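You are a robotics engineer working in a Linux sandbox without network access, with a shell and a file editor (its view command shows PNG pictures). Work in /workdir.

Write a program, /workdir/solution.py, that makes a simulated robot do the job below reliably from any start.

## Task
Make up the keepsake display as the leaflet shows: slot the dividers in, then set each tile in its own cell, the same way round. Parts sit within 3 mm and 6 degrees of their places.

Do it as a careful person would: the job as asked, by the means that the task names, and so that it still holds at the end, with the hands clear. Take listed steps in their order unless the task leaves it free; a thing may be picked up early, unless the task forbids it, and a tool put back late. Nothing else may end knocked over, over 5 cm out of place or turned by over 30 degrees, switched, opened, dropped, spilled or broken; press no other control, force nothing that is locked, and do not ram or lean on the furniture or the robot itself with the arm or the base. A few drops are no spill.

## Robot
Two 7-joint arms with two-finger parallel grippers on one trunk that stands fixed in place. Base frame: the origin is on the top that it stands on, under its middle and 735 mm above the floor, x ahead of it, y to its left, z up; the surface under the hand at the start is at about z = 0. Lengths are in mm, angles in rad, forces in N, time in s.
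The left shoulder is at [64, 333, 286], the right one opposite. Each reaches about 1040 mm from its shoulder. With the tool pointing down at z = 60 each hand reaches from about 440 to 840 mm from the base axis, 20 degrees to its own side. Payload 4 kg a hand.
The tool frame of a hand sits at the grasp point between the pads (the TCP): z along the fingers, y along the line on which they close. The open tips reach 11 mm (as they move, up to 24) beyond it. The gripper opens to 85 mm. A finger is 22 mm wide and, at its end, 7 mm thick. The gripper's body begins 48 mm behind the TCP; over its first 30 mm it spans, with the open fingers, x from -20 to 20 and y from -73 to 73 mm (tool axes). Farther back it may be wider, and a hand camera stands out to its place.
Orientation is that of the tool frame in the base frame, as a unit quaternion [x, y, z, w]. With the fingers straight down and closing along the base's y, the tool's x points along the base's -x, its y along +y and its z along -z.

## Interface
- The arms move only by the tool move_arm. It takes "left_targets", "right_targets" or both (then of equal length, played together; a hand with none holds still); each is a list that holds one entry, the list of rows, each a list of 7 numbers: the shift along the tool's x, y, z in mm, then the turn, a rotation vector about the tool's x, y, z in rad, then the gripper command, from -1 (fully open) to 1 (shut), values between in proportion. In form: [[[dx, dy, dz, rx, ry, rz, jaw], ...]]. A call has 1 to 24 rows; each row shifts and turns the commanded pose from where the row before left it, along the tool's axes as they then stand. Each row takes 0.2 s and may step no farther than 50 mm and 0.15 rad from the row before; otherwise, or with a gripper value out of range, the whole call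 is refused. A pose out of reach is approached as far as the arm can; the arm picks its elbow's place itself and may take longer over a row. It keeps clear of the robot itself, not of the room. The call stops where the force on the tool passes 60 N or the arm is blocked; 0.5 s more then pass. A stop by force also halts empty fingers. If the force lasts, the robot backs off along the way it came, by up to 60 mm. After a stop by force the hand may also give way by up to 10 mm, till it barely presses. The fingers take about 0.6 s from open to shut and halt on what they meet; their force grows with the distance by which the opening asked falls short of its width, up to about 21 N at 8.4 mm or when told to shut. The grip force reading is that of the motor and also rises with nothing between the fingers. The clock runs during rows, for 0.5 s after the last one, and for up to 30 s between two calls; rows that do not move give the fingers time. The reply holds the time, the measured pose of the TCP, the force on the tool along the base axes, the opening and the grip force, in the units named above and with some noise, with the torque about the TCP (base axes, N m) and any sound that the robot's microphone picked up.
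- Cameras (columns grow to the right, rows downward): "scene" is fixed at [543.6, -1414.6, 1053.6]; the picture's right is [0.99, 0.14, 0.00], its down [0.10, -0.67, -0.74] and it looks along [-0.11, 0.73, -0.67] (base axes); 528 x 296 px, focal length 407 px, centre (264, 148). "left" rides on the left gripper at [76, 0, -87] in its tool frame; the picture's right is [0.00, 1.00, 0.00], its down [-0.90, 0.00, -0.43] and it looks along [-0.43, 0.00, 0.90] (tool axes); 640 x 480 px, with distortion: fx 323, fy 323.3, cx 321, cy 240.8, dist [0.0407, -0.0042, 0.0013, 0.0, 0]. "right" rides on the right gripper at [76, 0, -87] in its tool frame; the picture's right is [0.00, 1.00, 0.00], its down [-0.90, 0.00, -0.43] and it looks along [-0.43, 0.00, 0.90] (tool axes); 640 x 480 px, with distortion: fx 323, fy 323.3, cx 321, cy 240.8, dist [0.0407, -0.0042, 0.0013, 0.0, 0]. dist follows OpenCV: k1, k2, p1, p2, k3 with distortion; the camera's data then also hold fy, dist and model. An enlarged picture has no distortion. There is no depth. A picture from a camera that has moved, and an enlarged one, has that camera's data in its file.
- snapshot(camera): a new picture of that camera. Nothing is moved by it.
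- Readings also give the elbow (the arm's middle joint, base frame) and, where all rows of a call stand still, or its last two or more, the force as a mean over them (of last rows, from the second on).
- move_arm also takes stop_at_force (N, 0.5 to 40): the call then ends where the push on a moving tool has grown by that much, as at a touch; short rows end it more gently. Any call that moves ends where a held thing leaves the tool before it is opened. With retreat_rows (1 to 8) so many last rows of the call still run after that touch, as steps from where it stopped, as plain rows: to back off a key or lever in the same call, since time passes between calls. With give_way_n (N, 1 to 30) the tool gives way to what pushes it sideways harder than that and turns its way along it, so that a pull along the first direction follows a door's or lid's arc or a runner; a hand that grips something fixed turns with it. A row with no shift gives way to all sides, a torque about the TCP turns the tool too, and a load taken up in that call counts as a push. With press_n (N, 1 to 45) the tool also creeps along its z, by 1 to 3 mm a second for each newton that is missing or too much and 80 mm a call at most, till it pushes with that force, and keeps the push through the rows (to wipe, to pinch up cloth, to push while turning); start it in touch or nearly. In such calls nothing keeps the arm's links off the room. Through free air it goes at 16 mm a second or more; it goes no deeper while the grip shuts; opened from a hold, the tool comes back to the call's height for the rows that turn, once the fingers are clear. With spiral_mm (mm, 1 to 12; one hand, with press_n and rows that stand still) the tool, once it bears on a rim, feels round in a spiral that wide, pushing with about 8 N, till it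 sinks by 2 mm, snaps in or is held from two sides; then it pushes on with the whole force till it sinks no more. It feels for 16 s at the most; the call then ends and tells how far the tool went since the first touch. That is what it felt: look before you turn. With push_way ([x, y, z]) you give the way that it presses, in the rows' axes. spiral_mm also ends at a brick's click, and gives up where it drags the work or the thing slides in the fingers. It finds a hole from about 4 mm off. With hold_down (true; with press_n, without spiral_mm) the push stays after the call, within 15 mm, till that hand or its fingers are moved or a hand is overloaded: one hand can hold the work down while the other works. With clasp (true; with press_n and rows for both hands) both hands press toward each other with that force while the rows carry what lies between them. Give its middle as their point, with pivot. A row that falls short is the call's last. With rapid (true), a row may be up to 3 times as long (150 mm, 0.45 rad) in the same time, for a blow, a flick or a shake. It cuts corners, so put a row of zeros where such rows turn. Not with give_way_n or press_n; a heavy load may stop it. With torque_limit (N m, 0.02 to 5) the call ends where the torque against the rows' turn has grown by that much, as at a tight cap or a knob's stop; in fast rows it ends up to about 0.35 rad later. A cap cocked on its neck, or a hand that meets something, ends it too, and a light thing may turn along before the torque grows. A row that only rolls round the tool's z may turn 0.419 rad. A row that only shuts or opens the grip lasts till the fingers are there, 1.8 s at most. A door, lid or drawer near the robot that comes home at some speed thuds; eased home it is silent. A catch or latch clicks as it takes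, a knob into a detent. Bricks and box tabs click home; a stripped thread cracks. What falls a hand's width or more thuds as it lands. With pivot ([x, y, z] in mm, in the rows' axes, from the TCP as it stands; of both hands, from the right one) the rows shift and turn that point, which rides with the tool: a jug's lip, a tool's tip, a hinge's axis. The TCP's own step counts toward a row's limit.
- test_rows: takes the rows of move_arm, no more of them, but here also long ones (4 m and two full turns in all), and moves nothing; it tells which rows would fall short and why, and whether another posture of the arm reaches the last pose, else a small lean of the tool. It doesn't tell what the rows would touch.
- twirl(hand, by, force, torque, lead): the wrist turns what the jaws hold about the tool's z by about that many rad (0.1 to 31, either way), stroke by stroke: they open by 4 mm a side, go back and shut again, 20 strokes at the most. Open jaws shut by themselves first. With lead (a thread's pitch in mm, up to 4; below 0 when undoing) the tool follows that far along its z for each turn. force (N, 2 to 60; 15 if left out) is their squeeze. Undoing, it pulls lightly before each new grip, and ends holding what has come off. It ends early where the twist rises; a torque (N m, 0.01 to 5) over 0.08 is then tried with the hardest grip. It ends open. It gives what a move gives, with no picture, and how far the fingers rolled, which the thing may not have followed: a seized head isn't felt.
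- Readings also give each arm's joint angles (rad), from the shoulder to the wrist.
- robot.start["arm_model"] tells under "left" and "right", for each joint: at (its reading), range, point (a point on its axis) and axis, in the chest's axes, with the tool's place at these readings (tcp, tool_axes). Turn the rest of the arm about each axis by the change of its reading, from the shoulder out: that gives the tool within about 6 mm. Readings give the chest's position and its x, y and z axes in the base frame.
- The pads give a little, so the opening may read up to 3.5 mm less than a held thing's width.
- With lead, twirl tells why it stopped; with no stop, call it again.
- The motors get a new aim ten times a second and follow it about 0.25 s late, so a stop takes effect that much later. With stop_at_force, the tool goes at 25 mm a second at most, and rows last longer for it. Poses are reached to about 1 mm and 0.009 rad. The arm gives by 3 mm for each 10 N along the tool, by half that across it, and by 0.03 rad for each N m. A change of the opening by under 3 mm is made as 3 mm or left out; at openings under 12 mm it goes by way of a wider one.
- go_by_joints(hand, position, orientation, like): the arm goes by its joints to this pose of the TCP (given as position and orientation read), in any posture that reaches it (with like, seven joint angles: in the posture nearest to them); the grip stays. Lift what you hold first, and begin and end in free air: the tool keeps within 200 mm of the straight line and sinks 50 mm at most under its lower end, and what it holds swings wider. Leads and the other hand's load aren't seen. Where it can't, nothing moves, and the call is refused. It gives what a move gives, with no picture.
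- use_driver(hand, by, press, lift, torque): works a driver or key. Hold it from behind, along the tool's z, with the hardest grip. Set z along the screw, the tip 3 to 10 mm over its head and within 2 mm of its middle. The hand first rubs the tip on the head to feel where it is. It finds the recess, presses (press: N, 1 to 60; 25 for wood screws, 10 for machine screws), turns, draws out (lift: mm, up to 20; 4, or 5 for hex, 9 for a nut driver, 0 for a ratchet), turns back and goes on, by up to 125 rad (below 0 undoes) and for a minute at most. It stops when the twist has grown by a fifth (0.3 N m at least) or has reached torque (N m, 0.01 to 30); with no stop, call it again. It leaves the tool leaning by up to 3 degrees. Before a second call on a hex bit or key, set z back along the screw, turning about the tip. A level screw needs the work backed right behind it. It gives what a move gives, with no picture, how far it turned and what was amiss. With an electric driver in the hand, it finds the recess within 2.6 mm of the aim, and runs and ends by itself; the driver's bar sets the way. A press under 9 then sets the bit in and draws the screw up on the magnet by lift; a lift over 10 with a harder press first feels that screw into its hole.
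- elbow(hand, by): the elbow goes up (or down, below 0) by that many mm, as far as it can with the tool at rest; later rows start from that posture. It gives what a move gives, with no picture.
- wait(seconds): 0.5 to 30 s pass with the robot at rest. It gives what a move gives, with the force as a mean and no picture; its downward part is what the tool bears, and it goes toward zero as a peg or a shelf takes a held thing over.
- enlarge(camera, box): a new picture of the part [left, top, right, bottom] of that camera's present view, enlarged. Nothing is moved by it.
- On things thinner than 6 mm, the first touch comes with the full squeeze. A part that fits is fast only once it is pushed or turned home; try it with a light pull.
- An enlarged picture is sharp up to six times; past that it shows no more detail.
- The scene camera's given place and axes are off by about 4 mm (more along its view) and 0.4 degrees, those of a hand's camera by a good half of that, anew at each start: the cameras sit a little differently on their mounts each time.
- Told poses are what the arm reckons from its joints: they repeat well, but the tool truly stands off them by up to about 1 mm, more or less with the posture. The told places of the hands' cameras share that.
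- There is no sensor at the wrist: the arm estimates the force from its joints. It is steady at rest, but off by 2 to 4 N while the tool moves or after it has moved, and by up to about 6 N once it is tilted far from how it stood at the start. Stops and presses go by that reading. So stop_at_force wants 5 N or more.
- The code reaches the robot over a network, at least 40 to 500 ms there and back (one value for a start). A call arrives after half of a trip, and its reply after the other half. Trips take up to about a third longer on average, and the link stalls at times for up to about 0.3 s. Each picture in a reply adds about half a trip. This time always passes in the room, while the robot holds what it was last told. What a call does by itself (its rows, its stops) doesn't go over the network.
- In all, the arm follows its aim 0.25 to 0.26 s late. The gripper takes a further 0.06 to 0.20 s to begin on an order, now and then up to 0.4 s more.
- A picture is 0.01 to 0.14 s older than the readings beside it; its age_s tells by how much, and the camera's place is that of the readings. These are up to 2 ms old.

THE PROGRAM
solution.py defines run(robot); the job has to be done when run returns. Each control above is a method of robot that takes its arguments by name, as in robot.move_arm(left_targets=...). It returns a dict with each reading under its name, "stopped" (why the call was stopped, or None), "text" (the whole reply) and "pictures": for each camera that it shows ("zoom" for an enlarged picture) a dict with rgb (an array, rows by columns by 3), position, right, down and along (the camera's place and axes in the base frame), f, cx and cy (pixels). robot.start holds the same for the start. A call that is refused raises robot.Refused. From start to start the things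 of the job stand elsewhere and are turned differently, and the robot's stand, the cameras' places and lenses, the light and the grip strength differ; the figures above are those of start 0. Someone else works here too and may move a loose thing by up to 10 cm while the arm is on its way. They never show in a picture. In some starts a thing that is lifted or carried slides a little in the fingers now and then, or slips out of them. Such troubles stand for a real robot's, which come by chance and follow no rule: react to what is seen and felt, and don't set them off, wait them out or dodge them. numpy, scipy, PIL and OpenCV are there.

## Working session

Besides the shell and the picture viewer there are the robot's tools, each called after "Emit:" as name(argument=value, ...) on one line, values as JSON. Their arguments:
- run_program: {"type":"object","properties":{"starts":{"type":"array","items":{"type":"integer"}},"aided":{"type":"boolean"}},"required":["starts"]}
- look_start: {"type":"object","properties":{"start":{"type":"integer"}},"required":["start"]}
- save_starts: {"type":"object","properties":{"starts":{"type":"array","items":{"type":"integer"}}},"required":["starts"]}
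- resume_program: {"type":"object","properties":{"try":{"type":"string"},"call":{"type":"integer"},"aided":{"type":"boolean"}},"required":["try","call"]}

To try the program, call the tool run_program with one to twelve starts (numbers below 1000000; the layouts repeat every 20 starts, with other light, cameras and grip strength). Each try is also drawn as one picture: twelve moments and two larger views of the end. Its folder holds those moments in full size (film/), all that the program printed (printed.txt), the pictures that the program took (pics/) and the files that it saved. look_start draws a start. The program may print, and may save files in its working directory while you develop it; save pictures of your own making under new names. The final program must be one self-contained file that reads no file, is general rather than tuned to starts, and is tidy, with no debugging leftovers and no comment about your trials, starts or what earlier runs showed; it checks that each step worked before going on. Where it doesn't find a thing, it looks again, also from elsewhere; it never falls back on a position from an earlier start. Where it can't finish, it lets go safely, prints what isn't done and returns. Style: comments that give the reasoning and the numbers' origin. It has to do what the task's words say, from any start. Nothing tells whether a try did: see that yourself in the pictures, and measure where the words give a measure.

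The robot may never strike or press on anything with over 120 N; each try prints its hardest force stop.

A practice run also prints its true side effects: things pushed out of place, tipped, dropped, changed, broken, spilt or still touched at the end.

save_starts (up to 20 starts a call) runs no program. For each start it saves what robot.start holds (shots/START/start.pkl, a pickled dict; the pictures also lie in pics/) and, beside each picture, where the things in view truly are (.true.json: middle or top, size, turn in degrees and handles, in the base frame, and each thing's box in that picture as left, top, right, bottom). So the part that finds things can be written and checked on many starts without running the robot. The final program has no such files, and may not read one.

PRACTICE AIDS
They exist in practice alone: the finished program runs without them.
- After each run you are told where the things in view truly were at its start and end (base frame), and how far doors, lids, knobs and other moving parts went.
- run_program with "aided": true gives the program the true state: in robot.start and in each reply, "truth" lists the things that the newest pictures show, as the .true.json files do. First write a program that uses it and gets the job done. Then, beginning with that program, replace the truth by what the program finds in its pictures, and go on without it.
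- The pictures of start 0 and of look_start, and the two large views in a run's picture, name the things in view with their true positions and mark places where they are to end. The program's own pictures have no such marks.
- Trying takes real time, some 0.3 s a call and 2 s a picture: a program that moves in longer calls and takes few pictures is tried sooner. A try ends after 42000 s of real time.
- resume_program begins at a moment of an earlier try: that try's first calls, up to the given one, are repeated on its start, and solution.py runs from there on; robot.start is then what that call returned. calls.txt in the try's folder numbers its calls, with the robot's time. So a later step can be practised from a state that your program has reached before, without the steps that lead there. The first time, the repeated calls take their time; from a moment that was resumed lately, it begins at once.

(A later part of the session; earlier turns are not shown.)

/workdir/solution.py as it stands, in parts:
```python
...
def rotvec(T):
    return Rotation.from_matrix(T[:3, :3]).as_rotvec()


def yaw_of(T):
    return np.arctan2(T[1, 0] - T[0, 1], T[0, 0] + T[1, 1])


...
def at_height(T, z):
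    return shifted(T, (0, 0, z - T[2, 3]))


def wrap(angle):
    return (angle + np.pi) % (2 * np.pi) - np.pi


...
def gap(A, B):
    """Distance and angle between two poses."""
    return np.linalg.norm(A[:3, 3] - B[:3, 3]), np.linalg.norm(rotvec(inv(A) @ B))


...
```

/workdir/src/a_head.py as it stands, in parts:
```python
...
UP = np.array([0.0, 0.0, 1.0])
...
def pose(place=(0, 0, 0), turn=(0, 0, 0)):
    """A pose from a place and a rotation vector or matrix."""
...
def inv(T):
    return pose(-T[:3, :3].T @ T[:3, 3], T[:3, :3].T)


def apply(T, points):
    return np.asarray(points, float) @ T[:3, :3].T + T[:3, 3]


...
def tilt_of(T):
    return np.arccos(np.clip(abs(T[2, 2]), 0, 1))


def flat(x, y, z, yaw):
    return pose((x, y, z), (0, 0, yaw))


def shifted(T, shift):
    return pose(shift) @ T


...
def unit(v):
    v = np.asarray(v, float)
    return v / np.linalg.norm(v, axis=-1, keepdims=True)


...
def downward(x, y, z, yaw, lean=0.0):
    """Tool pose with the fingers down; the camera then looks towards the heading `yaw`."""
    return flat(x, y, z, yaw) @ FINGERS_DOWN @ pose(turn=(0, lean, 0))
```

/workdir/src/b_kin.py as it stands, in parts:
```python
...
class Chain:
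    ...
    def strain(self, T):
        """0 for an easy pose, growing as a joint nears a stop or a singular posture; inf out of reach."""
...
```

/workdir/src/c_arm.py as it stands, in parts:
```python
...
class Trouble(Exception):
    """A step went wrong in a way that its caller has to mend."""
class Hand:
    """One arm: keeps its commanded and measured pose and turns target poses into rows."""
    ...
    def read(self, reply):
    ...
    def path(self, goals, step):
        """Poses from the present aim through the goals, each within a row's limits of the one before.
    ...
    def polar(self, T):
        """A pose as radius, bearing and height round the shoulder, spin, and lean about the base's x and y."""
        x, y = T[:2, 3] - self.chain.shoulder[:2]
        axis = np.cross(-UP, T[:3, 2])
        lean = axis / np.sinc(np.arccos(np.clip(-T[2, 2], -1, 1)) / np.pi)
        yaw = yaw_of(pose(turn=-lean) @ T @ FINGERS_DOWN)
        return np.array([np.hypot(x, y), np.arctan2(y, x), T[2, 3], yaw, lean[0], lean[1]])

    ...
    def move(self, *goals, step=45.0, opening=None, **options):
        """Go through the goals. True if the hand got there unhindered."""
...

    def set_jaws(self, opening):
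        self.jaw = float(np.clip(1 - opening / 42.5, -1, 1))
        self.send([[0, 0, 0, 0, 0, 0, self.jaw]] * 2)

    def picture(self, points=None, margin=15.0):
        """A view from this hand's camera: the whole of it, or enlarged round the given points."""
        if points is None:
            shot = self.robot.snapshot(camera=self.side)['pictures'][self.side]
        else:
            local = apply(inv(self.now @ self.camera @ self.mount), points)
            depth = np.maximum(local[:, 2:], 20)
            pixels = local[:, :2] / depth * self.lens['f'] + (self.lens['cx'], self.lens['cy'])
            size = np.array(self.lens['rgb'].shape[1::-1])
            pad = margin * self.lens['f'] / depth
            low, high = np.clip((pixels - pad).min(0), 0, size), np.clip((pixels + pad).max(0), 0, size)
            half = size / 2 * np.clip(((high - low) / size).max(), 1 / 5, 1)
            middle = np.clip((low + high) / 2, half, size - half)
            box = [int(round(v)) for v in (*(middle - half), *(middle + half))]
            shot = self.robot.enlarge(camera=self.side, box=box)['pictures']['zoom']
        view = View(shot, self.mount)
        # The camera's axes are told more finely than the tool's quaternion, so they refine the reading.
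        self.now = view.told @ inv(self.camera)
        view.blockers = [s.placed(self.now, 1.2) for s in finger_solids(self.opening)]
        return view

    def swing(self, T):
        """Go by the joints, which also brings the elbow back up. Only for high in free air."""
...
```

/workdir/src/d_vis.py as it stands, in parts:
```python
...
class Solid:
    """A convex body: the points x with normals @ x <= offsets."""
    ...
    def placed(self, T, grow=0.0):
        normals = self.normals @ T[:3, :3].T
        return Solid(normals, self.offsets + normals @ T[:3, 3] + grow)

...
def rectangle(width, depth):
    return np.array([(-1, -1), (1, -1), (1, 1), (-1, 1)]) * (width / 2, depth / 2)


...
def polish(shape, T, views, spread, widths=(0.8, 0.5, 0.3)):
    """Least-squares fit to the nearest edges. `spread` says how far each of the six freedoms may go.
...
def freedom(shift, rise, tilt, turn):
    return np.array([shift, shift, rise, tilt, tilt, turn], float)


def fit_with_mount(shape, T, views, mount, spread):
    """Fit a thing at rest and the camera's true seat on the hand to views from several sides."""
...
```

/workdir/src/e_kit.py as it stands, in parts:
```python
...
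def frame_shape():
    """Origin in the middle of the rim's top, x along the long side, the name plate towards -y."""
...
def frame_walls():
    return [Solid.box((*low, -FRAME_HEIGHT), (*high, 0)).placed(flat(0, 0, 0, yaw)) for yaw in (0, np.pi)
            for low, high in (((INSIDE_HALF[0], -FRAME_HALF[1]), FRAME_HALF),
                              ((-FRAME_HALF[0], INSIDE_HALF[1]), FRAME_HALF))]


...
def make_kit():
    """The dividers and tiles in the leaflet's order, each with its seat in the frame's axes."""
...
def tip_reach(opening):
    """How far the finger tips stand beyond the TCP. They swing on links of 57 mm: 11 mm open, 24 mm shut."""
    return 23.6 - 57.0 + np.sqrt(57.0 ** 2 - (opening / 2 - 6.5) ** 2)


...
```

```bash
cd /workdir; python3 - <<'EOF'
s=open('/workdir/src/c_arm.py').read()
s=s.replace("self.now = view.told @ inv(self.camera)","self.now = pose(self.now[:3, 3], (view.told @ inv(self.camera))[:3, :3])")
open('/workdir/src/c_arm.py','w').write(s)
EOF
cat > src/g_plan.py <<'EOF'


# ---------------------------------------------------------------- choosing poses

def hand_balls(opening):
    """Balls (centre, radius) that stand for the hand, in the tool's frame."""
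    inner, tip = opening / 2, tip_reach(opening)
    finger = [(x, inner + 4, tip - z, 4) for x in (-7, 0, 7) for z in (4, 12)]
    finger += [(0, inner + 8, tip - 24, 8), (0, inner + 12, tip - 48, 15), (0, 48, -62, 24)]
    balls = [(x, side * y, z, r) for x, y, z, r in finger for side in (-1, 1)]
    balls += [(0, 0, -90, 45), (84, 0, -102, 34), (45, 0, -125, 30), (0, 0, -170, 48), (45, 0, -190, 42),
              (0, 0, -250, 52), (0, 0, -315, 60)]
    return np.array(balls, float)


def clearance(T, opening, solids):
    """The least room between the hand at T and these solids."""
    balls = hand_balls(opening)
    centres = apply(T, balls[:, :3])
    return min(((centres @ s.normals.T - s.offsets).max(1) - balls[:, 3]).min() for s in solids)


def crowding(room, wanted):
    """A cost for having less room than wanted; inf for a touch."""
    return np.inf if room < 0.5 else 2.0 * max(0.0, 1 - room / wanted) ** 2


class Grip:
    """A way to take a part: the tool's pose in the part's frame, and what it takes to get there."""

    PAD_MIDDLE = 8.0        # the pads' patch of touch lies about this far behind the tips

    def __init__(self, part, heading, width, middle, flip, lean, roll):
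        self.width = width
        self.opening = min(width + 16 + 30 * abs(roll), 85.0)
        x, y = middle * np.cos(heading), middle * np.sin(heading)
        touch = downward(x, y, part.tip_height + self.PAD_MIDDLE, heading - np.pi / 2 + flip, lean)
        back = pose((0, 0, self.PAD_MIDDLE - tip_reach(width)))
        self.tool = touch @ back
        # A tile that is taken askew about the tool's x is set straight by the closing pads.
        self.askew = touch @ pose(turn=(roll, 0, 0)) @ back


def grips_of(part):
    """All grips on a part with what speaks against each, the plainest first."""
    is_tile = isinstance(part, Tile)
    leans = np.radians([0, -5, 5, -10, 10, -15, 15] + [-20, 20, -26, 26] * is_tile)
    rolls = np.radians([0, -8, 8, -16, 16] if is_tile else [0])
    options = []
    for rank, (heading, width, middle) in enumerate(part.grips):
        # Jaws square to the plate leave the fingers most room in the cell; of two grips, the first is the surer.
        odd = 0.15 * abs(np.sin(2 * heading)) + 0.2 * rank * (len(part.grips) == 2)
        options += [(odd + (lean / 0.35) ** 2 + abs(roll) / 0.2, heading, width, middle, flip, lean, roll)
                    for flip in (0, np.pi) for lean in leans for roll in rolls]
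    for cost, *how in sorted(options):
        yield cost, Grip(part, *how)


def best_grip(hand, part, targets, solids, limit=8.0):
    """The cheapest grip with which this hand takes the part and brings it to one of the targets."""
    best = (limit, None, None)
    for cost, grip in grips_of(part):
        if cost >= best[0]:
            break
        pick = part.pose @ grip.askew
        cost += hand.chain.strain(pick)
        if cost >= best[0]:
            continue
        cost += crowding(clearance(pick, grip.opening, solids), 6.0) + hand.chain.strain(shifted(pick, (0, 0, 60))) / 2
        for target in targets:
            if cost >= best[0]:
                break
            total = cost + hand.chain.strain(target @ grip.tool)
            if total < best[0] and hand.can_reach(pick, grip.opening):
                best = (total, grip, target)
    return best
EOF
cat > m6.py <<'EOF'
exec(open('dev.py').read())
class FR:
    class Refused(Exception): pass
NAMES={'cotton reel':'reel','house':'house','thimble':'thimble','star':'star','photo':'photo','heart':'heart','rose':'rose','toy block':'block','cork':'cork'}
F = flat(385, -301, 38, -np.pi/4)
def true_pose(t):
    c=np.array(t['centre'],float); T=flat(*c,np.radians(t['yaw']))
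    if t['tilt']:
        u,v,_=apply(inv(F),c); d=np.array([np.sign(u)*(abs(u)>392),np.sign(v)*(abs(v)>132),0.]); d=F[:3,:3]@unit(d+1e-9)
        T=pose(c,cv2.Rodrigues(np.cross(UP,d)*np.radians(t['tilt']))[0]@T[:3,:3])
    return T@pose((0,0,(10 - t['size'][2]/2) if 'tile' in t['name'] else 12))
if __name__=='__main__':
  Hand.can_reach=lambda s,T,o:True
  for st in range(20):
    r=FR(); r.start=pickle.load(open(f'shots/{st}/start.pkl','rb'))
    TT={}
    for c in ('scene','left','right'):
        for t in json.load(open(f'/workdir/shots/{st}/pics/000_{c}.true.json'))['things']: TT[t['name']+str(t['centre'][0])*('div' in t['name'])]=t
    R,L=Hand(r,'right'),Hand(r,'left'); dv,tl=make_kit(); out=[]; t0=time.time()
    for p in tl: p.pose=true_pose([t for n,t in TT.items() if NAMES[p.name] in n][0])
    for p in tl:
        sol=[s.placed(o.pose) for o in tl if o is not p for s in o.solids]+[s.placed(F) for s in frame_walls()]+[p.solids[0].placed(p.pose)]
        c,g,tg=best_grip(R,p,[F@p.seat@flat(0,0,0,a) for a in p.turns],sol)
        out.append('%s %.1f/%d'%(p.name[:4],c,np.degrees(tilt_of(g.tool))) if g else p.name+' NONE')
    if st==0:
        for p,t in zip(dv,sorted([t for n,t in TT.items() if 'div' in n],key=lambda t:t['centre'][0])):
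            p.pose=true_pose(t)
            for h in (L,R):
                c,g,tg=best_grip(h,p,[F@p.seat@flat(0,0,0,a) for a in p.turns],[s.placed(F) for s in frame_walls()])
                print(p.name,h.side,c,g and np.degrees(tilt_of(g.tool)))
    print(st,' '.join(out),'%.1fs'%(time.time()-t0))
EOF
python3 m6.py
```

```text
long divider left 0.06216682036463443 4.999999999999992
long divider right 8.0 None
long divider left 0.07016361229052982 4.999999999999992
long divider right 1.3038515619439273 14.999999999999996
short divider left 1.8369701987210297e-17 0.0
short divider right 0.25743615476375775 4.999999999999992
short divider left 1.5485242886679635 14.999999999999996
short divider right 0.023290801722174126 0.0
0 cott 0.0/0 hous 0.0/0 thim 0.0/0 star 0.1/4 phot 0.0/0 hear 0.0/0 rose 0.8/14 toy  2.4/25 cork 0.0/0 0.2s
1 cott 0.0/0 hous 0.3/4 thim 0.0/0 star 0.1/4 phot 0.0/0 hear 0.0/0 rose 1.8/25 toy  0.1/4 cork 0.0/0 0.1s
2 cott 0.1/4 hous 0.0/0 thim 0.1/4 star 0.1/4 phot 0.0/0 hear 0.0/0 rose 0.5/10 toy  0.1/4 cork 0.0/0 0.1s
3 cott 0.2/4 hous 0.0/0 thim 0.0/0 star 0.1/4 phot 0.0/0 hear 0.0/0 rose 0.4/10 toy  0.1/4 cork 0.0/0 0.2s
4 cott 0.0/0 hous 0.0/0 thim 0.0/0 star 0.1/4 phot 0.0/0 hear 0.0/0 rose 0.3/10 toy  0.1/4 cork 0.0/0 0.1s
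5 cott 0.0/0 hous 0.1/0 thim 0.1/4 star 0.1/4 phot 0.8/14 hear 0.0/0 rose 2.1/25 toy  0.1/4 cork 0.0/0 0.1s
6 cott 0.1/4 hous 0.2/0 thim 0.0/0 star 0.1/4 phot 0.0/0 hear 0.6/10 rose 1.0/19 toy  0.1/4 cork 0.0/0 0.1s
7 cott 0.0/0 hous 0.0/0 thim 0.7/14 star 0.1/4 phot 0.0/0 hear 0.1/0 rose 0.3/10 toy  0.1/4 cork 0.0/0 0.2s
8 cott 0.0/0 hous 1.0/14 thim 0.0/0 star 0.1/4 phot 0.0/0 hear 0.0/0 rose 1.8/19 toy  0.1/4 cork 0.0/0 0.1s
9 cott 0.0/0 hous 0.0/0 thim 0.0/0 star 0.1/4 phot 0.0/0 hear 0.3/4 rose 0.3/10 toy  0.1/4 cork 0.0/0 0.1s
10 cott 0.0/0 hous 1.5/14 thim 0.0/0 star 0.1/4 phot 0.0/0 hear 0.0/0 rose 0.2/10 toy  0.1/4 cork 0.0/0 0.2s
11 cott 0.0/0 hous 0.0/0 thim 0.1/4 star 0.1/4 phot 0.0/0 hear 0.3/10 rose 0.2/10 toy  0.5/10 cork 0.0/0 0.1s
12 cott 0.0/0 hous 0.1/0 thim 0.0/0 star 0.1/4 phot 0.1/4 hear 0.0/0 rose 0.2/10 toy  0.1/4 cork 0.0/0 0.2s
13 cott 0.0/0 hous 0.0/0 thim 0.0/0 star 0.1/4 phot 0.0/0 hear 0.0/0 rose 0.3/10 toy  0.1/4 cork 0.0/0 0.2s
14 cott 0.0/0 hous 0.1/0 thim 0.4/10 star 0.1/4 phot 0.3/10 hear 0.0/0 rose 0.2/10 toy  2.2/25 cork 0.0/0 0.2s
15 cott 0.0/0 hous 0.0/0 thim 0.0/0 star 0.1/4 phot 0.0/0 hear 0.6/14 rose 1.8/25 toy  0.1/4 cork 0.0/0 0.1s
16 cott 0.0/0 hous 0.1/0 thim 0.5/10 star 0.1/4 phot 0.3/4 hear 0.0/0 rose 1.9/25 toy  0.1/4 cork 0.0/0 0.2s
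17 cott 0.2/10 hous 0.0/0 thim 0.0/0 star 0.1/4 phot 0.0/0 hear 0.0/0 rose 0.3/10 toy  1.2/19 cork 0.0/0 0.2s
18 cott 0.0/0 hous 0.0/0 thim 0.0/0 star 0.1/4 phot 0.2/0 hear 0.0/0 rose 1.6/19 toy  0.1/4 cork 0.0/0 0.1s
19 cott 0.0/0 hous 0.0/0 thim 0.0/0 star 0.1/4 phot 0.3/4 hear 0.0/0 rose 0.4/10 toy  0.1/4 cork 0.0/0 0.1s
```

```bash
cd /workdir; python3 - <<'EOF'
s=open('/workdir/src/c_arm.py').read()
s=s.replace('''    def set_jaws(self''','''    def can_reach(self, T, opening):
        """Close to its own base the arm may be in its own way; only the robot can tell."""
        return True

    def set_jaws(self''')
open('/workdir/src/c_arm.py','w').write(s)
EOF
cat > src/h_job.py <<'EOF'


# ---------------------------------------------------------------- the job

OPEN = 85.0
TALLEST = 50.0      # no loose part stands higher over the table
PARKED = {'left': (280, np.radians(-40), 340), 'right': (400, np.radians(-50), 320)}


class Job:
    def __init__(self, robot):
        self.left, self.right = Hand(robot, 'left'), Hand(robot, 'right')
        self.dividers, self.tiles = make_kit()
        self.frame_shape = frame_shape()
        self.frame = None
        self.leaflet = None
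        self.seated = []

    def other(self, hand):
        return self.left if hand is self.right else self.right

    def solids(self, but=None):
        """Everything known that a hand has to keep off."""
        found = [Solid([UP], [0.0])]
        if self.frame is not None:
            found += [wall.placed(self.frame) for wall in frame_walls()]
        if self.leaflet is not None:
            found.append(self.leaflet)
        for part in self.dividers + self.tiles:
            if part is not but and part.pose is not None:
                found += [solid.placed(part.pose) for solid in part.solids]
        return found

    # ------------------------------------------------------------ getting about

    def travel(self, hand, goal, load=None, opening=None):
        """Up, across and down to the goal, low but over everything. `load`: a held thing's corners, tool frame."""
        self.make_way(hand)
        balls = hand_balls(hand.opening)
        lowest = balls[:, :3] if load is None else np.vstack([balls[:, :3], load])
        way = hand.path([at_height(goal, hand.aim[2, 3])], 45.0)
        needed = TALLEST + 14 + max(T[2, 3] - apply(T, lowest)[:, 2].min() for T in [hand.aim, *way])
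        while self.leaflet is not None and needed < 330 and min(
                clearance(at_height(T, needed), OPEN, [self.leaflet]) for T in way[:-1] or way) < 5:
            needed += 30
        goals = [at_height(hand.aim, needed)] if hand.aim[2, 3] < needed - 1 else []
        goals += [at_height(goal, needed)] if goal[2, 3] < needed - 1 else []
        if not hand.move(*goals, goal, opening=opening):
            raise Trouble(f'the {hand.side} hand did not arrive ({hand.stopped})')

    def make_way(self, hand):
        pass

    def park(self, hand):
        radius, bearing, z = PARKED[hand.side]
        x, y = hand.chain.shoulder[:2] + radius * np.array([np.cos(bearing), np.sin(bearing)])
        goal = downward(x, y, z, bearing + np.pi)
        hand.move(at_height(hand.aim, max(hand.aim[2, 3], 200)), opening=OPEN)
        if not hand.swing(goal):
            self.travel(hand, goal)

    def viewpoint(self, hand, point, height=175.0, avoid_yaws=()):
        """A tool pose from which the hand's camera sees this point from above, clear of the fingers."""
        best, solids = (np.inf, None), self.solids()
        options = [(abs(lean) * 2 + (off - 55) / 150, yaw, off, lean) for yaw in np.arange(12) * np.pi / 6
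                   for off in (55, 100, 145) for lean in (0, -0.25, 0.25)]
        for cost, yaw, off, lean in sorted(options):
            if cost >= best[0]:
                break
            if abs(np.arctan2(off, height) + lean - 0.35) > 0.42 or any(abs(wrap(yaw - y)) < 1.0 for y in avoid_yaws):
                continue
            T = downward(0, 0, 0, yaw, lean)
            eye = point + (-off * np.cos(yaw), -off * np.sin(yaw), height)
            T = shifted(T, eye - apply(T, hand.camera[:3, 3]))
            cost += hand.chain.strain(T) + 0.1 * abs(wrap(yaw_of(T @ inv(hand.aim))))
            if cost < best[0]:
                cost += crowding(clearance(T, OPEN, solids), 25.0)
            if cost < best[0] and hand.can_reach(T, OPEN):
                best = (cost, T)
        if best[1] is None:
            raise Trouble(f'the {hand.side} hand cannot look at {np.round(point)}')
        return best[1]

    # ------------------------------------------------------------ the frame and the cameras

    def calibrate(self, hand):
        """Look at the frame from three sides: that gives both its pose and the camera's true seat."""
        views, yaws = [], []
        for _ in range(3):
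            T = self.viewpoint(hand, self.frame[:3, 3], 200.0, yaws)
            yaws.append(hand.polar(T)[3])
            self.travel(hand, T)
            views.append(hand.picture(apply(self.frame, np.c_[rectangle(*2 * FRAME_HALF), [0] * 4]), 8))
        guess, _ = fit(self.frame_shape, self.frame, views[:1], freedom(6, 0.1, 0.001, 0.03), 12)
        hand.frame, hand.mount, support = fit_with_mount(self.frame_shape, guess, views, hand.mount,
                                                         freedom(8, 0.3, 0.002, 0.05))
        if support < 0.6:
            raise Trouble('the frame could not be measured')

    # ------------------------------------------------------------ taking a part

    def targets(self, hand, part):
        return [hand.frame @ part.seat @ flat(0, 0, 0, turn) for turn in part.turns]

    def look_at(self, hand, part, margin=20.0):
        view = hand.picture(apply(part.pose, part.corners), margin)
        view.blockers += [s.placed(o.pose, 0.5) for o in self.tiles if o is not part and o.pose is not None
                          for s in o.solids[1:]]
        return view

    def take(self, hand, part):
        """Measure the part, take it and lift it off. Returns its pose in the tool's frame."""
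        is_tile = isinstance(part, Tile)
        self.rough(part)
        self.travel(hand, self.viewpoint(hand, part.pose[:3, 3]), opening=OPEN)
        first = self.look_at(hand, part)
        spread = freedom(3, 2, 0.08, 0.05) if is_tile else freedom(3, 0.5, 0.002, 0.03)
        part.pose, support = fit(part.shape, part.pose, [first], spread, 7)
        if support < 0.5:
            raise Trouble(f'the {part.name} is not where it was seen')
        solids = self.solids(part) + [part.solids[0].placed(part.pose)] * is_tile
        _, grip, _ = best_grip(hand, part, self.targets(hand, part), solids)
        if grip is None:
            raise Trouble(f'the {part.name} is out of reach')
        self.travel(hand, part.pose @ grip.askew @ pose((0, 0, -45)))
        second = self.look_at(hand, part)
        seen, support = fit(part.shape, part.pose, [second], spread / 2, 4)
        if support < 0.5 or gap(seen, part.pose)[0] > 3:
            raise Trouble(f'the {part.name} has moved')
        part.pose, _ = polish(part.shape, seen, [first, second], spread)
        pick = part.pose @ grip.askew
        hand.set_jaws(grip.opening)
        if not hand.move(pick @ pose((0, 0, -22))) or not hand.move(pick, step=4.0, stop_at_force=8):
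            hand.move(hand.aim @ pose((0, 0, -40)))
            raise Trouble(f'the fingers met something on the way to the {part.name}')
        hand.set_jaws(0)
        if not grip.width - 6 < hand.opening < grip.width + 5:
            hand.set_jaws(grip.opening)
            hand.move(hand.aim @ pose((0, 0, -40)))
            raise Trouble(f'the {part.name} is not between the fingers')
        held = inv(hand.now) @ part.pose
        # The pads centre the part between them and set it square to them.
        expected = inv(grip.tool)
        held = pose((held[0, 3], expected[1, 3], held[2, 3]), expected[:3, :3])
        hand.move(shifted(hand.aim, (0, 0, 16)), step=6.0)
        return held

    # ------------------------------------------------------------ putting it in

    def watch(self, helper, hand, target):
        """Bring the idle hand's camera to where it sees a divider's side as it hangs over the frame."""
        point = target[:3, 3] + (0, 0, 10)
        busy = np.vstack([np.linspace(hand.chain.shoulder, point + (0, 0, 420), 8),
                          np.linspace(point + (0, 0, 420), point + (0, 0, 50), 8)])
        best = (np.inf, None)
        for bearing in yaw_of(target) + np.radians([50, 70, 90, 110, 130, 230, 250, 270, 290, 310]):
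            for spin in np.arange(8) * np.pi / 4:
                eye = point + (250 * np.cos(bearing), 250 * np.sin(bearing), 270)
                T = aimed(helper, eye, point, bearing + np.pi + spin)
                centres = apply(T, hand_balls(OPEN)[:, :3])
                room = np.linalg.norm(centres[:, None] - busy, axis=2).min()
                cost = (helper.chain.strain(T) + crowding(room - 130, 80) + tilt_of(T) ** 2
                        + crowding(clearance(T, OPEN, self.solids()), 40) + np.cos(bearing - yaw_of(target)) ** 2)
                if cost < best[0]:
                    best = (cost, T)
        if best[1] is None or not helper.swing(best[1]):
            raise Trouble('no place to watch the divider from')

    def sight(self, hand, part, held, target, first):
        """Measure the held part and the frame in the same pictures. Returns the part in the tool, and the frame."""
        is_tile = isinstance(part, Tile)
        guess = hand.now @ held
        view = hand.picture(apply(guess, part.corners), 28 if is_tile else 12)
        guess = hand.now @ held
        views = [view]
        body = [s.placed(guess, 2.0 + 2 * first) for s in part.solids]
        frame, _ = self.see_frame(view, hand.frame, body)
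        if not is_tile:
            helper = self.other(hand)
            side = helper.picture(np.vstack([apply(guess, part.corners), apply(target, part.corners)]), 25)
            side.blockers += view.blockers
            seen, support = self.see_frame(side, helper.frame, body, 1.5)
            # The two arms' errors differ; the frame, which both see, ties the side view to this hand.
            side.pose = frame @ inv(seen) @ side.pose
            views.append(side)
        if is_tile:
            spread = freedom(2.5, 2.5, 0.08, 0.06) if first else freedom(1, 1, 0.03, 0.02)
        else:
            spread = freedom(2.5, 2.5, 0.03, 0.012) if first else freedom(1, 1, 0.01, 0.006)
        seen, support = fit(part.shape, guess, views, spread, 7 if first else 3)
        if support < 0.5:
            raise Trouble(f'the {part.name} cannot be seen in the fingers')
        return inv(hand.now) @ seen, frame

    def see_frame(self, view, frame, hiding, doubt=0.4):
        kept = view.blockers
        view.blockers = kept + hiding + [s.placed(t.pose, 1.0) for t in self.seated if isinstance(t, Tile)
                                         for s in t.solids[1:]]
        found = polish(self.frame_shape, frame, [view], freedom(doubt, doubt / 2, 0.001, doubt / 200))
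        view.blockers = kept
        return found

    def insert(self, hand, part, held):
        is_tile = isinstance(part, Tile)
        grip_opening = hand.opening
        turn = min(part.turns, key=lambda a: hand.chain.strain(hand.frame @ part.seat @ flat(0, 0, 0, a) @ inv(held)))
        seat = part.seat @ flat(0, 0, 0, turn)
        rim = part.depth - seat[2, 3]       # how high over its seat the part is when its underside meets the rim
        frame = hand.frame
        over = lambda height: shifted(frame @ seat, (0, 0, height)) @ inv(held)
        self.travel(hand, over(rim + 14), apply(held, part.corners))
        part.pose = None
        if not is_tile:
            self.watch(self.other(hand), hand, frame @ seat)
        held, frame = self.sight(hand, part, held, frame @ seat, True)
        for attempt in range(6):
            self.line_up(hand, over(rim + 3), apply(held, part.corners))
            before = held
            held, frame = self.sight(hand, part, held, frame @ seat, False)
            bias = self.line_up(hand, over(rim + 2), apply(held, part.corners))
            if hand.move(bias @ over(rim - 5), step=1.4, stop_at_force=6):
                before = held
                held, _ = self.sight(hand, part, held, frame @ seat, False)
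                if np.abs(apply(held, part.corners) - apply(before, part.corners)).max() < 1.5:
                    break
            hand.move(shifted(hand.aim, (0, 0, 10)), step=5.0)
            held, frame = self.sight(hand, part, held, frame @ seat, True)
        else:
            raise Trouble(f'the {part.name} does not go in')
        release = grip_opening + 8
        stop = -0.5
        if is_tile:
            walls = [w.placed(frame) for w in frame_walls()]
            walls += [s.placed(d.pose) for d in self.dividers for s in d.solids]
            while clearance(over(stop), release, walls) < 1.5 and stop < rim - 6:
                stop += 1
        hand.move(bias @ over(stop), step=3.0, stop_at_force=8 if is_tile else 20)
        part.pose = hand.now @ held
        hand.set_jaws(release)
        hand.move(hand.aim @ pose((0, 0, -20)), step=8.0)
        hand.move(shifted(hand.aim, (0, 0, 35)), opening=OPEN)
        view = self.look_at(hand, part, 25)
        view.blockers += [w.placed(frame, -0.6) for w in frame_walls()]
        view.blockers += [s.placed(d.pose, 0.3) for d in self.seated if isinstance(d, Divider) for s in d.solids]
        part.pose, support = fit(part.shape, frame @ seat, [view], freedom(1, 2, 0.03, 0.02), 4)
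        self.report(part, frame @ seat, support)
        part.pose = frame @ seat
        self.seated.append(part)

    def line_up(self, hand, goal, corners):
        """Bring the tool to the goal more finely than one move does. Returns the offset that aims need."""
        bias = np.eye(4)
        hand.move(goal, step=6.0)
        for _ in range(3):
            miss = (apply(hand.now, corners) - apply(goal, corners))[:, :2]
            if np.abs(miss).max() < 0.5:
                break
            change = goal @ inv(hand.now)
            shift = (goal[:3, 3] - hand.now[:3, 3]) * (1, 1, 0)
            bias = pose(0.6 * shift) @ bias
            # The arm passes over changes of aim under a millimetre, so the hand bobs up and comes anew.
            hand.move(bias @ shifted(goal, (0, 0, 3)), bias @ goal)
        return bias

    def run(self):
        self.begin()
        for part in self.dividers + self.tiles:
            hand = self.left if part.name == 'long divider' else self.right
            for attempt in range(3):
                try:
                    held = self.take(hand, part)
                    self.insert(hand, part, held)
                    break
                except Trouble as trouble:
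                    print('Trouble:', trouble)
                    if hand.jaw == 1:
                        return
            if isinstance(part, Divider):
                self.park(self.other(hand))
                if part is self.dividers[1]:
                    self.park(hand)
        self.park(self.right)


def aimed(hand, eye, point, heading):
    """The tool pose that has its camera at `eye` and the point in the clear upper part of its picture."""
    T = downward(0, 0, 0, heading)
    sight = (T @ hand.camera)[:3, :3] @ unit((0, -0.15, 1))
    wanted = unit(point - eye)
    T = pose(turn=unit(np.cross(sight, wanted)) * np.arccos(np.clip(sight @ wanted, -1, 1))) @ T
    return shifted(T, eye - apply(T, hand.camera[:3, 3]))


def run(robot):
    Job(robot).run()
EOF
cat > src/z_debug.py <<'EOF'


# ======== DEV HOOKS
import pickle as _pk, time as _time
np.set_printoptions(precision=2, suppress=True, linewidth=200)
_LOG = []
_NAMES = {'cotton reel':'reel','toy block':'block'}
def _true_pose(t):
    F = flat(385, -301, 38, -np.pi/4)
    c=np.array(t['centre'],float); T=flat(*c,np.radians(t['yaw']))
    if t['tilt']:
        u,v,_=apply(inv(F),c); d=np.array([np.sign(u)*(abs(u)>392),np.sign(v)*(abs(v)>132),0.]); d=F[:3,:3]@unit(d+1e-9)
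        T=pose(c,cv2.Rodrigues(np.cross(UP,d)*np.radians(t['tilt']))[0]@T[:3,:3])
    return T@pose((0,0,(10 - t['size'][2]/2) if 'tile' in t['name'] else 12))
def _begin(self):
    self.frame = flat(385, -301, 38, -np.pi/4)
    self.leaflet = Solid([(0,-.89,.45),(1,0,0),(-1,0,0),UP],[-.89*165+.45*-38,260,230,230]).placed(self.frame)
    for h in (self.left, self.right): h.move(at_height(h.aim, 360))
    self.park(self.left); self.park(self.right)
    for p in self.dividers + self.tiles: self.rough(p)
    self.calibrate(self.left); self.park(self.left); self.calibrate(self.right); self.park(self.right)
    self.frame = self.right.frame
    for h in (self.left, self.right): print(h.side, _p(h.frame), _p(h.mount))
def _rough(self, part):
    if part.pose is None: tr = self.left.robot.start['truth']
    else: tr = self.left.robot.snapshot(camera='scene')['truth']
    if isinstance(part, Tile): ts = [t for t in tr if _NAMES.get(part.name, part.name) in t['name']]
    else:
        ts = [t for t in tr if t['name'] == part.name and np.hypot(t['centre'][0]-385, t['centre'][1]+301) > 60]
        if part.pose is None: ts = sorted(ts, key=lambda t: -t['centre'][0])[self.dividers.index(part) % 2:]
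        else: ts.sort(key=lambda t: np.linalg.norm(t['centre'] - part.pose[:3, 3]))
    if ts: part.pose = _true_pose(ts[0])
def _p(T): return '%s %s' % (T[:3, 3], np.degrees(rotvec(T)))
Job.begin, Job.rough = _begin, _rough
Job.report = lambda self, part, T, s: print('  SEATED', part.name, _p(inv(T) @ part.pose), '%.2f' % s)
_fit0 = fit
def fit(shape, T, views, spread, reach):
    S, s = _fit0(shape, T, views, spread, reach)
    print('   fit #%d' % _N[0], _p(inv(T) @ S), '%.2f' % s)
    _LOG.append(dict(n=[v.n for v in views], T0=T, T=S, s=s, poses=[v.pose for v in views], part=_PART[0], bl=[[(b.normals, b.offsets) for b in v.blockers] for v in views]))
    return S, s
_N = [0]; _PART = ['frame']
_pic0 = Hand.picture
def _picture(self, *a, **k):
    v = _pic0(self, *a, **k); _N[0] += 1; v.n = _N[0]
    _LOG.append(dict(pic=v.n, rgb=cv2.imencode('.png', v.image.astype(np.uint8))[1], told=v.told, focal=v.focal, centre=v.centre, lens=v.lens, pose=v.pose, tool=self.now, opening=self.opening))
    return v
Hand.picture = _picture
_send0 = Hand.send
def _send(self, rows, **o):
    _send0(self, rows, **o)
    extra = [l for l in self.text.split('\n') if not l.startswith(('left', 'right', 'chest', 'clock'))]
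    if o or self.stopped or len(rows) <= 2 or extra:
        print('    mv', self.side[0], len(rows), 'e', self.now[:3, 3] - self.aim[:3, 3], '%.1f' % (1000 * gap(self.now, self.aim)[1]), 'z %.1f' % self.now[2, 3], 'F', self.force, 'op', self.opening, o or '', self.stopped or '', extra or '')
Hand.send = _send
_take0 = Job.take
def _take(self, hand, part):
    _PART[0] = part.name; print('==', part.name, hand.side, 'real %.0f' % (_time.time() - _T0))
    return _take0(self, hand, part)
Job.take = _take
_T0 = _time.time()
_run0 = run
def run(robot):
    try: _run0(robot)
    finally: _pk.dump(_LOG, open('log.pkl', 'wb')); print('real %.0f' % (_time.time() - _T0))
EOF
cat > build.sh <<'EOF'
#!/bin/bash
# build.sh [dev]: concatenates the sources into solution.py
cd /workdir
if [ "$1" = dev ]; then cat src/*.py > solution.py; else cat src/[a-y]_*.py > solution.py; fi
python3 -m py_compile solution.py && wc -l solution.py
EOF
chmod +x build.sh; ./build.sh dev
```

```text
1137 solution.py
```

Emit:
run_program(starts=[10], aided=true)

```text
start 10: the program ran to its end; ended at 484 s after 346 calls; force stops 0; side effects: pt heart broken; pt rose broken; pt rose is still touched; picture: runs/007_start10/film.png
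truly, at the start (base frame, mm): long divider middle [110.0, -187.0, 21.0], turned -45.0 degrees; long divider middle [159.0, -138.0, 21.0], turned -45.0 degrees; short divider middle [209.0, -88.0, 21.0], turned -45.0 degrees; short divider middle [258.0, -39.0, 21.0], turned -45.0 degrees; cotton reel tile middle [409.0, -495.0, 28.0], turned -25.0 degrees; wooden house tile middle [789.0, -454.0, 23.0], turned -17.0 degrees; thimble tile middle [648.0, -564.0, 27.0], turned -45.0 degrees; wooden star tile middle [555.0, -353.0, 26.0], turned 128.0 degrees; holiday photo tile middle [574.0, -580.0, 26.0], turned -43.0 degrees; wooden heart tile middle [535.0, -707.0, 22.0], turned -31.0 degrees; paper rose tile middle [723.0, -537.0, 26.0], turned -38.0 degrees; toy block tile middle [580.0, -495.0, 26.0], turned -45.0 degrees; party cork tile middle [509.0, -424.0, 29.0], turned -45.0 degrees; keepsake display leaflet middle [591.0, -118.0, 133.0], turned -44.0 degrees; keepsake frame middle [385.0, -301.0, 24.0], turned -45.0 degrees; project board middle [385.0, -301.0, 10.0], turned -45.0 degrees
truly, at the end (base frame, mm): long divider middle [363.0, -322.0, 26.0], turned -45.0 degrees; long divider middle [406.0, -279.0, 26.0], turned -45.0 degrees; short divider middle [412.0, -328.0, 26.0], turned -135.0 degrees; short divider middle [357.0, -273.0, 26.0], turned -135.0 degrees; cotton reel tile middle [375.0, -214.0, 33.0], turned 135.0 degrees; wooden house tile middle [424.0, -261.0, 31.0], turned -46.0 degrees; thimble tile middle [469.0, -310.0, 41.0], turned -44.0 degrees; wooden star tile middle [337.0, -253.0, 31.0], turned -45.0 degrees; holiday photo tile middle [385.0, -301.0, 31.0], turned -45.0 degrees; wooden heart tile middle [430.0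, -349.0, 31.0], turned -45.0 degrees; paper rose tile middle [296.0, -297.0, 60.0], turned 133.0 degrees; toy block tile middle [580.0, -495.0, 26.0], turned -45.0 degrees; party cork tile middle [509.0, -424.0, 29.0], turned -45.0 degrees; keepsake frame middle [384.0, -301.0, 24.0], turned -45.0 degrees; project board middle [385.0, -301.0, 10.0], turned -45.0 degrees; keepsake display leaflet middle [591.0, -118.0, 133.0], turned -44.0 degrees
.3  1.24 0.44] 5.3 z 79.9 F [ 1.8 -1.2  2.1] op 22.7   
    mv r 2 e [ 0.21  1.39 -0.06] 5.3 z 79.4 F [ 1.6 -2.1  1.9] op 22.7   
    mv r 5 e [0.11 1.19 1.14] 8.0 z 73.6 F [ 2.4 -2.4  1.8] op 22.7 {'stop_at_force': 6}  
   fit #83 [-0.5  -0.09 -0.72] [-0.6   1.12  0.17] 0.74
    mv r 7 e [0.02 1.48 5.28] 8.2 z 58.9 F [1.9 1.3 1.8] op 22.7 {'stop_at_force': 8} stopped in row 7 (right hand): the force on the tool changed by as much as was asked; the commanded pose now lies on the row's line, as far along as the tool got ["stopped in row 7 (right hand): the force on the tool changed by as much as was asked; the commanded pose now lies on the row's line, as far along as the tool got"]
    mv r 2 e [-1.4  0.6 -0.1] 10.3 z 58.8 F [1.4 2.1 0.9] op 31.7   
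    mv r 1 e [-0.57  0.76  0.17] 14.7 z 114.0 F [0.6 1.2 0.5] op 85.0   
   fit #84 [-0.13 -0.54  3.3 ] [4.58 0.11 0.09] 0.62
  SEATED heart [-0.13 -0.54  3.3 ] [4.58 0.11 0.09] 0.62
== rose right real 471
   fit #85 [-0.65 -0.67 -0.09] [-0.12 -0.02  0.04] 0.88
   fit #86 [-0.04 -0.02 -0.63] [ 0.72  0.25 -0.02] 0.81
    mv r 2 e [ 0.58  2.04 -1.94] 10.8 z 91.8 F [-1.3  1.2 -0.2] op 42.5   
    mv r 1 e [ 0.09  1.34 -0.68] 5.3 z 69.9 F [-0.2  1.4  0.7] op 42.5   
    mv r 6 e [-0.1   1.46 -2.74] 6.4 z 46.2 F [-0.6  0.4  1.2] op 42.5 {'stop_at_force': 8}  
    mv r 2 e [ 0.1   1.36 -1.34] 6.8 z 47.6 F [-1.2  1.1  4. ] op 21.2   ['heard: crack']
   fit #87 [ 2.79 -2.23  3.57] [0.54 0.02 0.13] 0.58
   fit #88 [ 0.59  1.68 -1.61] [ 0.96 -0.35 -0.45] 0.53
    mv r 1 e [ 0.   -1.05  0.86] 11.0 z 77.8 F [-0.7 -0.2 -0.2] op 20.9   
    mv r 2 e [ 0.   -0.39  1.06] 11.0 z 78.0 F [-1.2 -1.2  0.4] op 20.9   
    mv r 2 e [ 0.01 -0.14  1.06] 12.7 z 78.0 F [-1.1 -1.4  0. ] op 20.9   
    mv r 2 e [ 0.21 -1.13  0.76] 13.7 z 77.7 F [-0.4 -0.8 -0.2] op 20.9   
    mv r 5 e [ 0.31 -0.03  0.36] 11.4 z 70.3 F [-0.2  0.3  0.4] op 20.9 {'stop_at_force': 6}  
   fit #89 [-0.55 -1.22 -1.6 ] [ 0.58  0.5  -0.24] 0.56
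    mv r 2 e [ 0.31 -1.23  0.86] 11.0 z 80.8 F [ 0.1 -0.1 -0.9] op 20.9   
   fit #90 [-0.71 -1.2  -2.06] [8.73 4.96 2.59] 0.50
    mv r 2 e [ 0.82 -0.43  1.37] 7.4 z 81.9 F [2.2 0.6 3.2] op 20.9   
    mv r 2 e [-0.18 -1.29  1.57] 8.9 z 82.1 F [0.1 0.2 2.7] op 20.9   
    mv r 2 e [ 0.21 -0.51  1.17] 6.7 z 81.7 F [2.3 1.  1.1] op 20.9   
    mv r 2 e [-1.01 -0.69  1.37] 10.7 z 81.9 F [-0.9  0.7  4.4] op 20.9   
   fit #91 [-0.59 -2.08 -2.18] [-8.79  1.79  0.72] 0.47
Trouble: the rose cannot be seen in the fingers
real 516
```

```bash
cd /workdir && ls && wc -l src/*.py && cat build.sh
```

```text
__pycache__
base.py
build.sh
dev.py
exp1.py
fits.pkl
m1.py
m2.py
m3.py
m4.py
m5.py
m6.py
mounts.pkl
pics
runs
shots
solution.py
src
start0
tile.py
v
   72 src/a_head.py
   65 src/b_kin.py
  141 src/c_arm.py
  270 src/d_vis.py
  153 src/e_kit.py
   76 src/g_plan.py
  295 src/h_job.py
   65 src/z_debug.py
 1137 total
#!/bin/bash
# build.sh [dev]: concatenates the sources into solution.py
cd /workdir
if [ "$1" = dev ]; then cat src/*.py > solution.py; else cat src/[a-y]_*.py > solution.py; fi
python3 -m py_compile solution.py && wc -l solution.py
```

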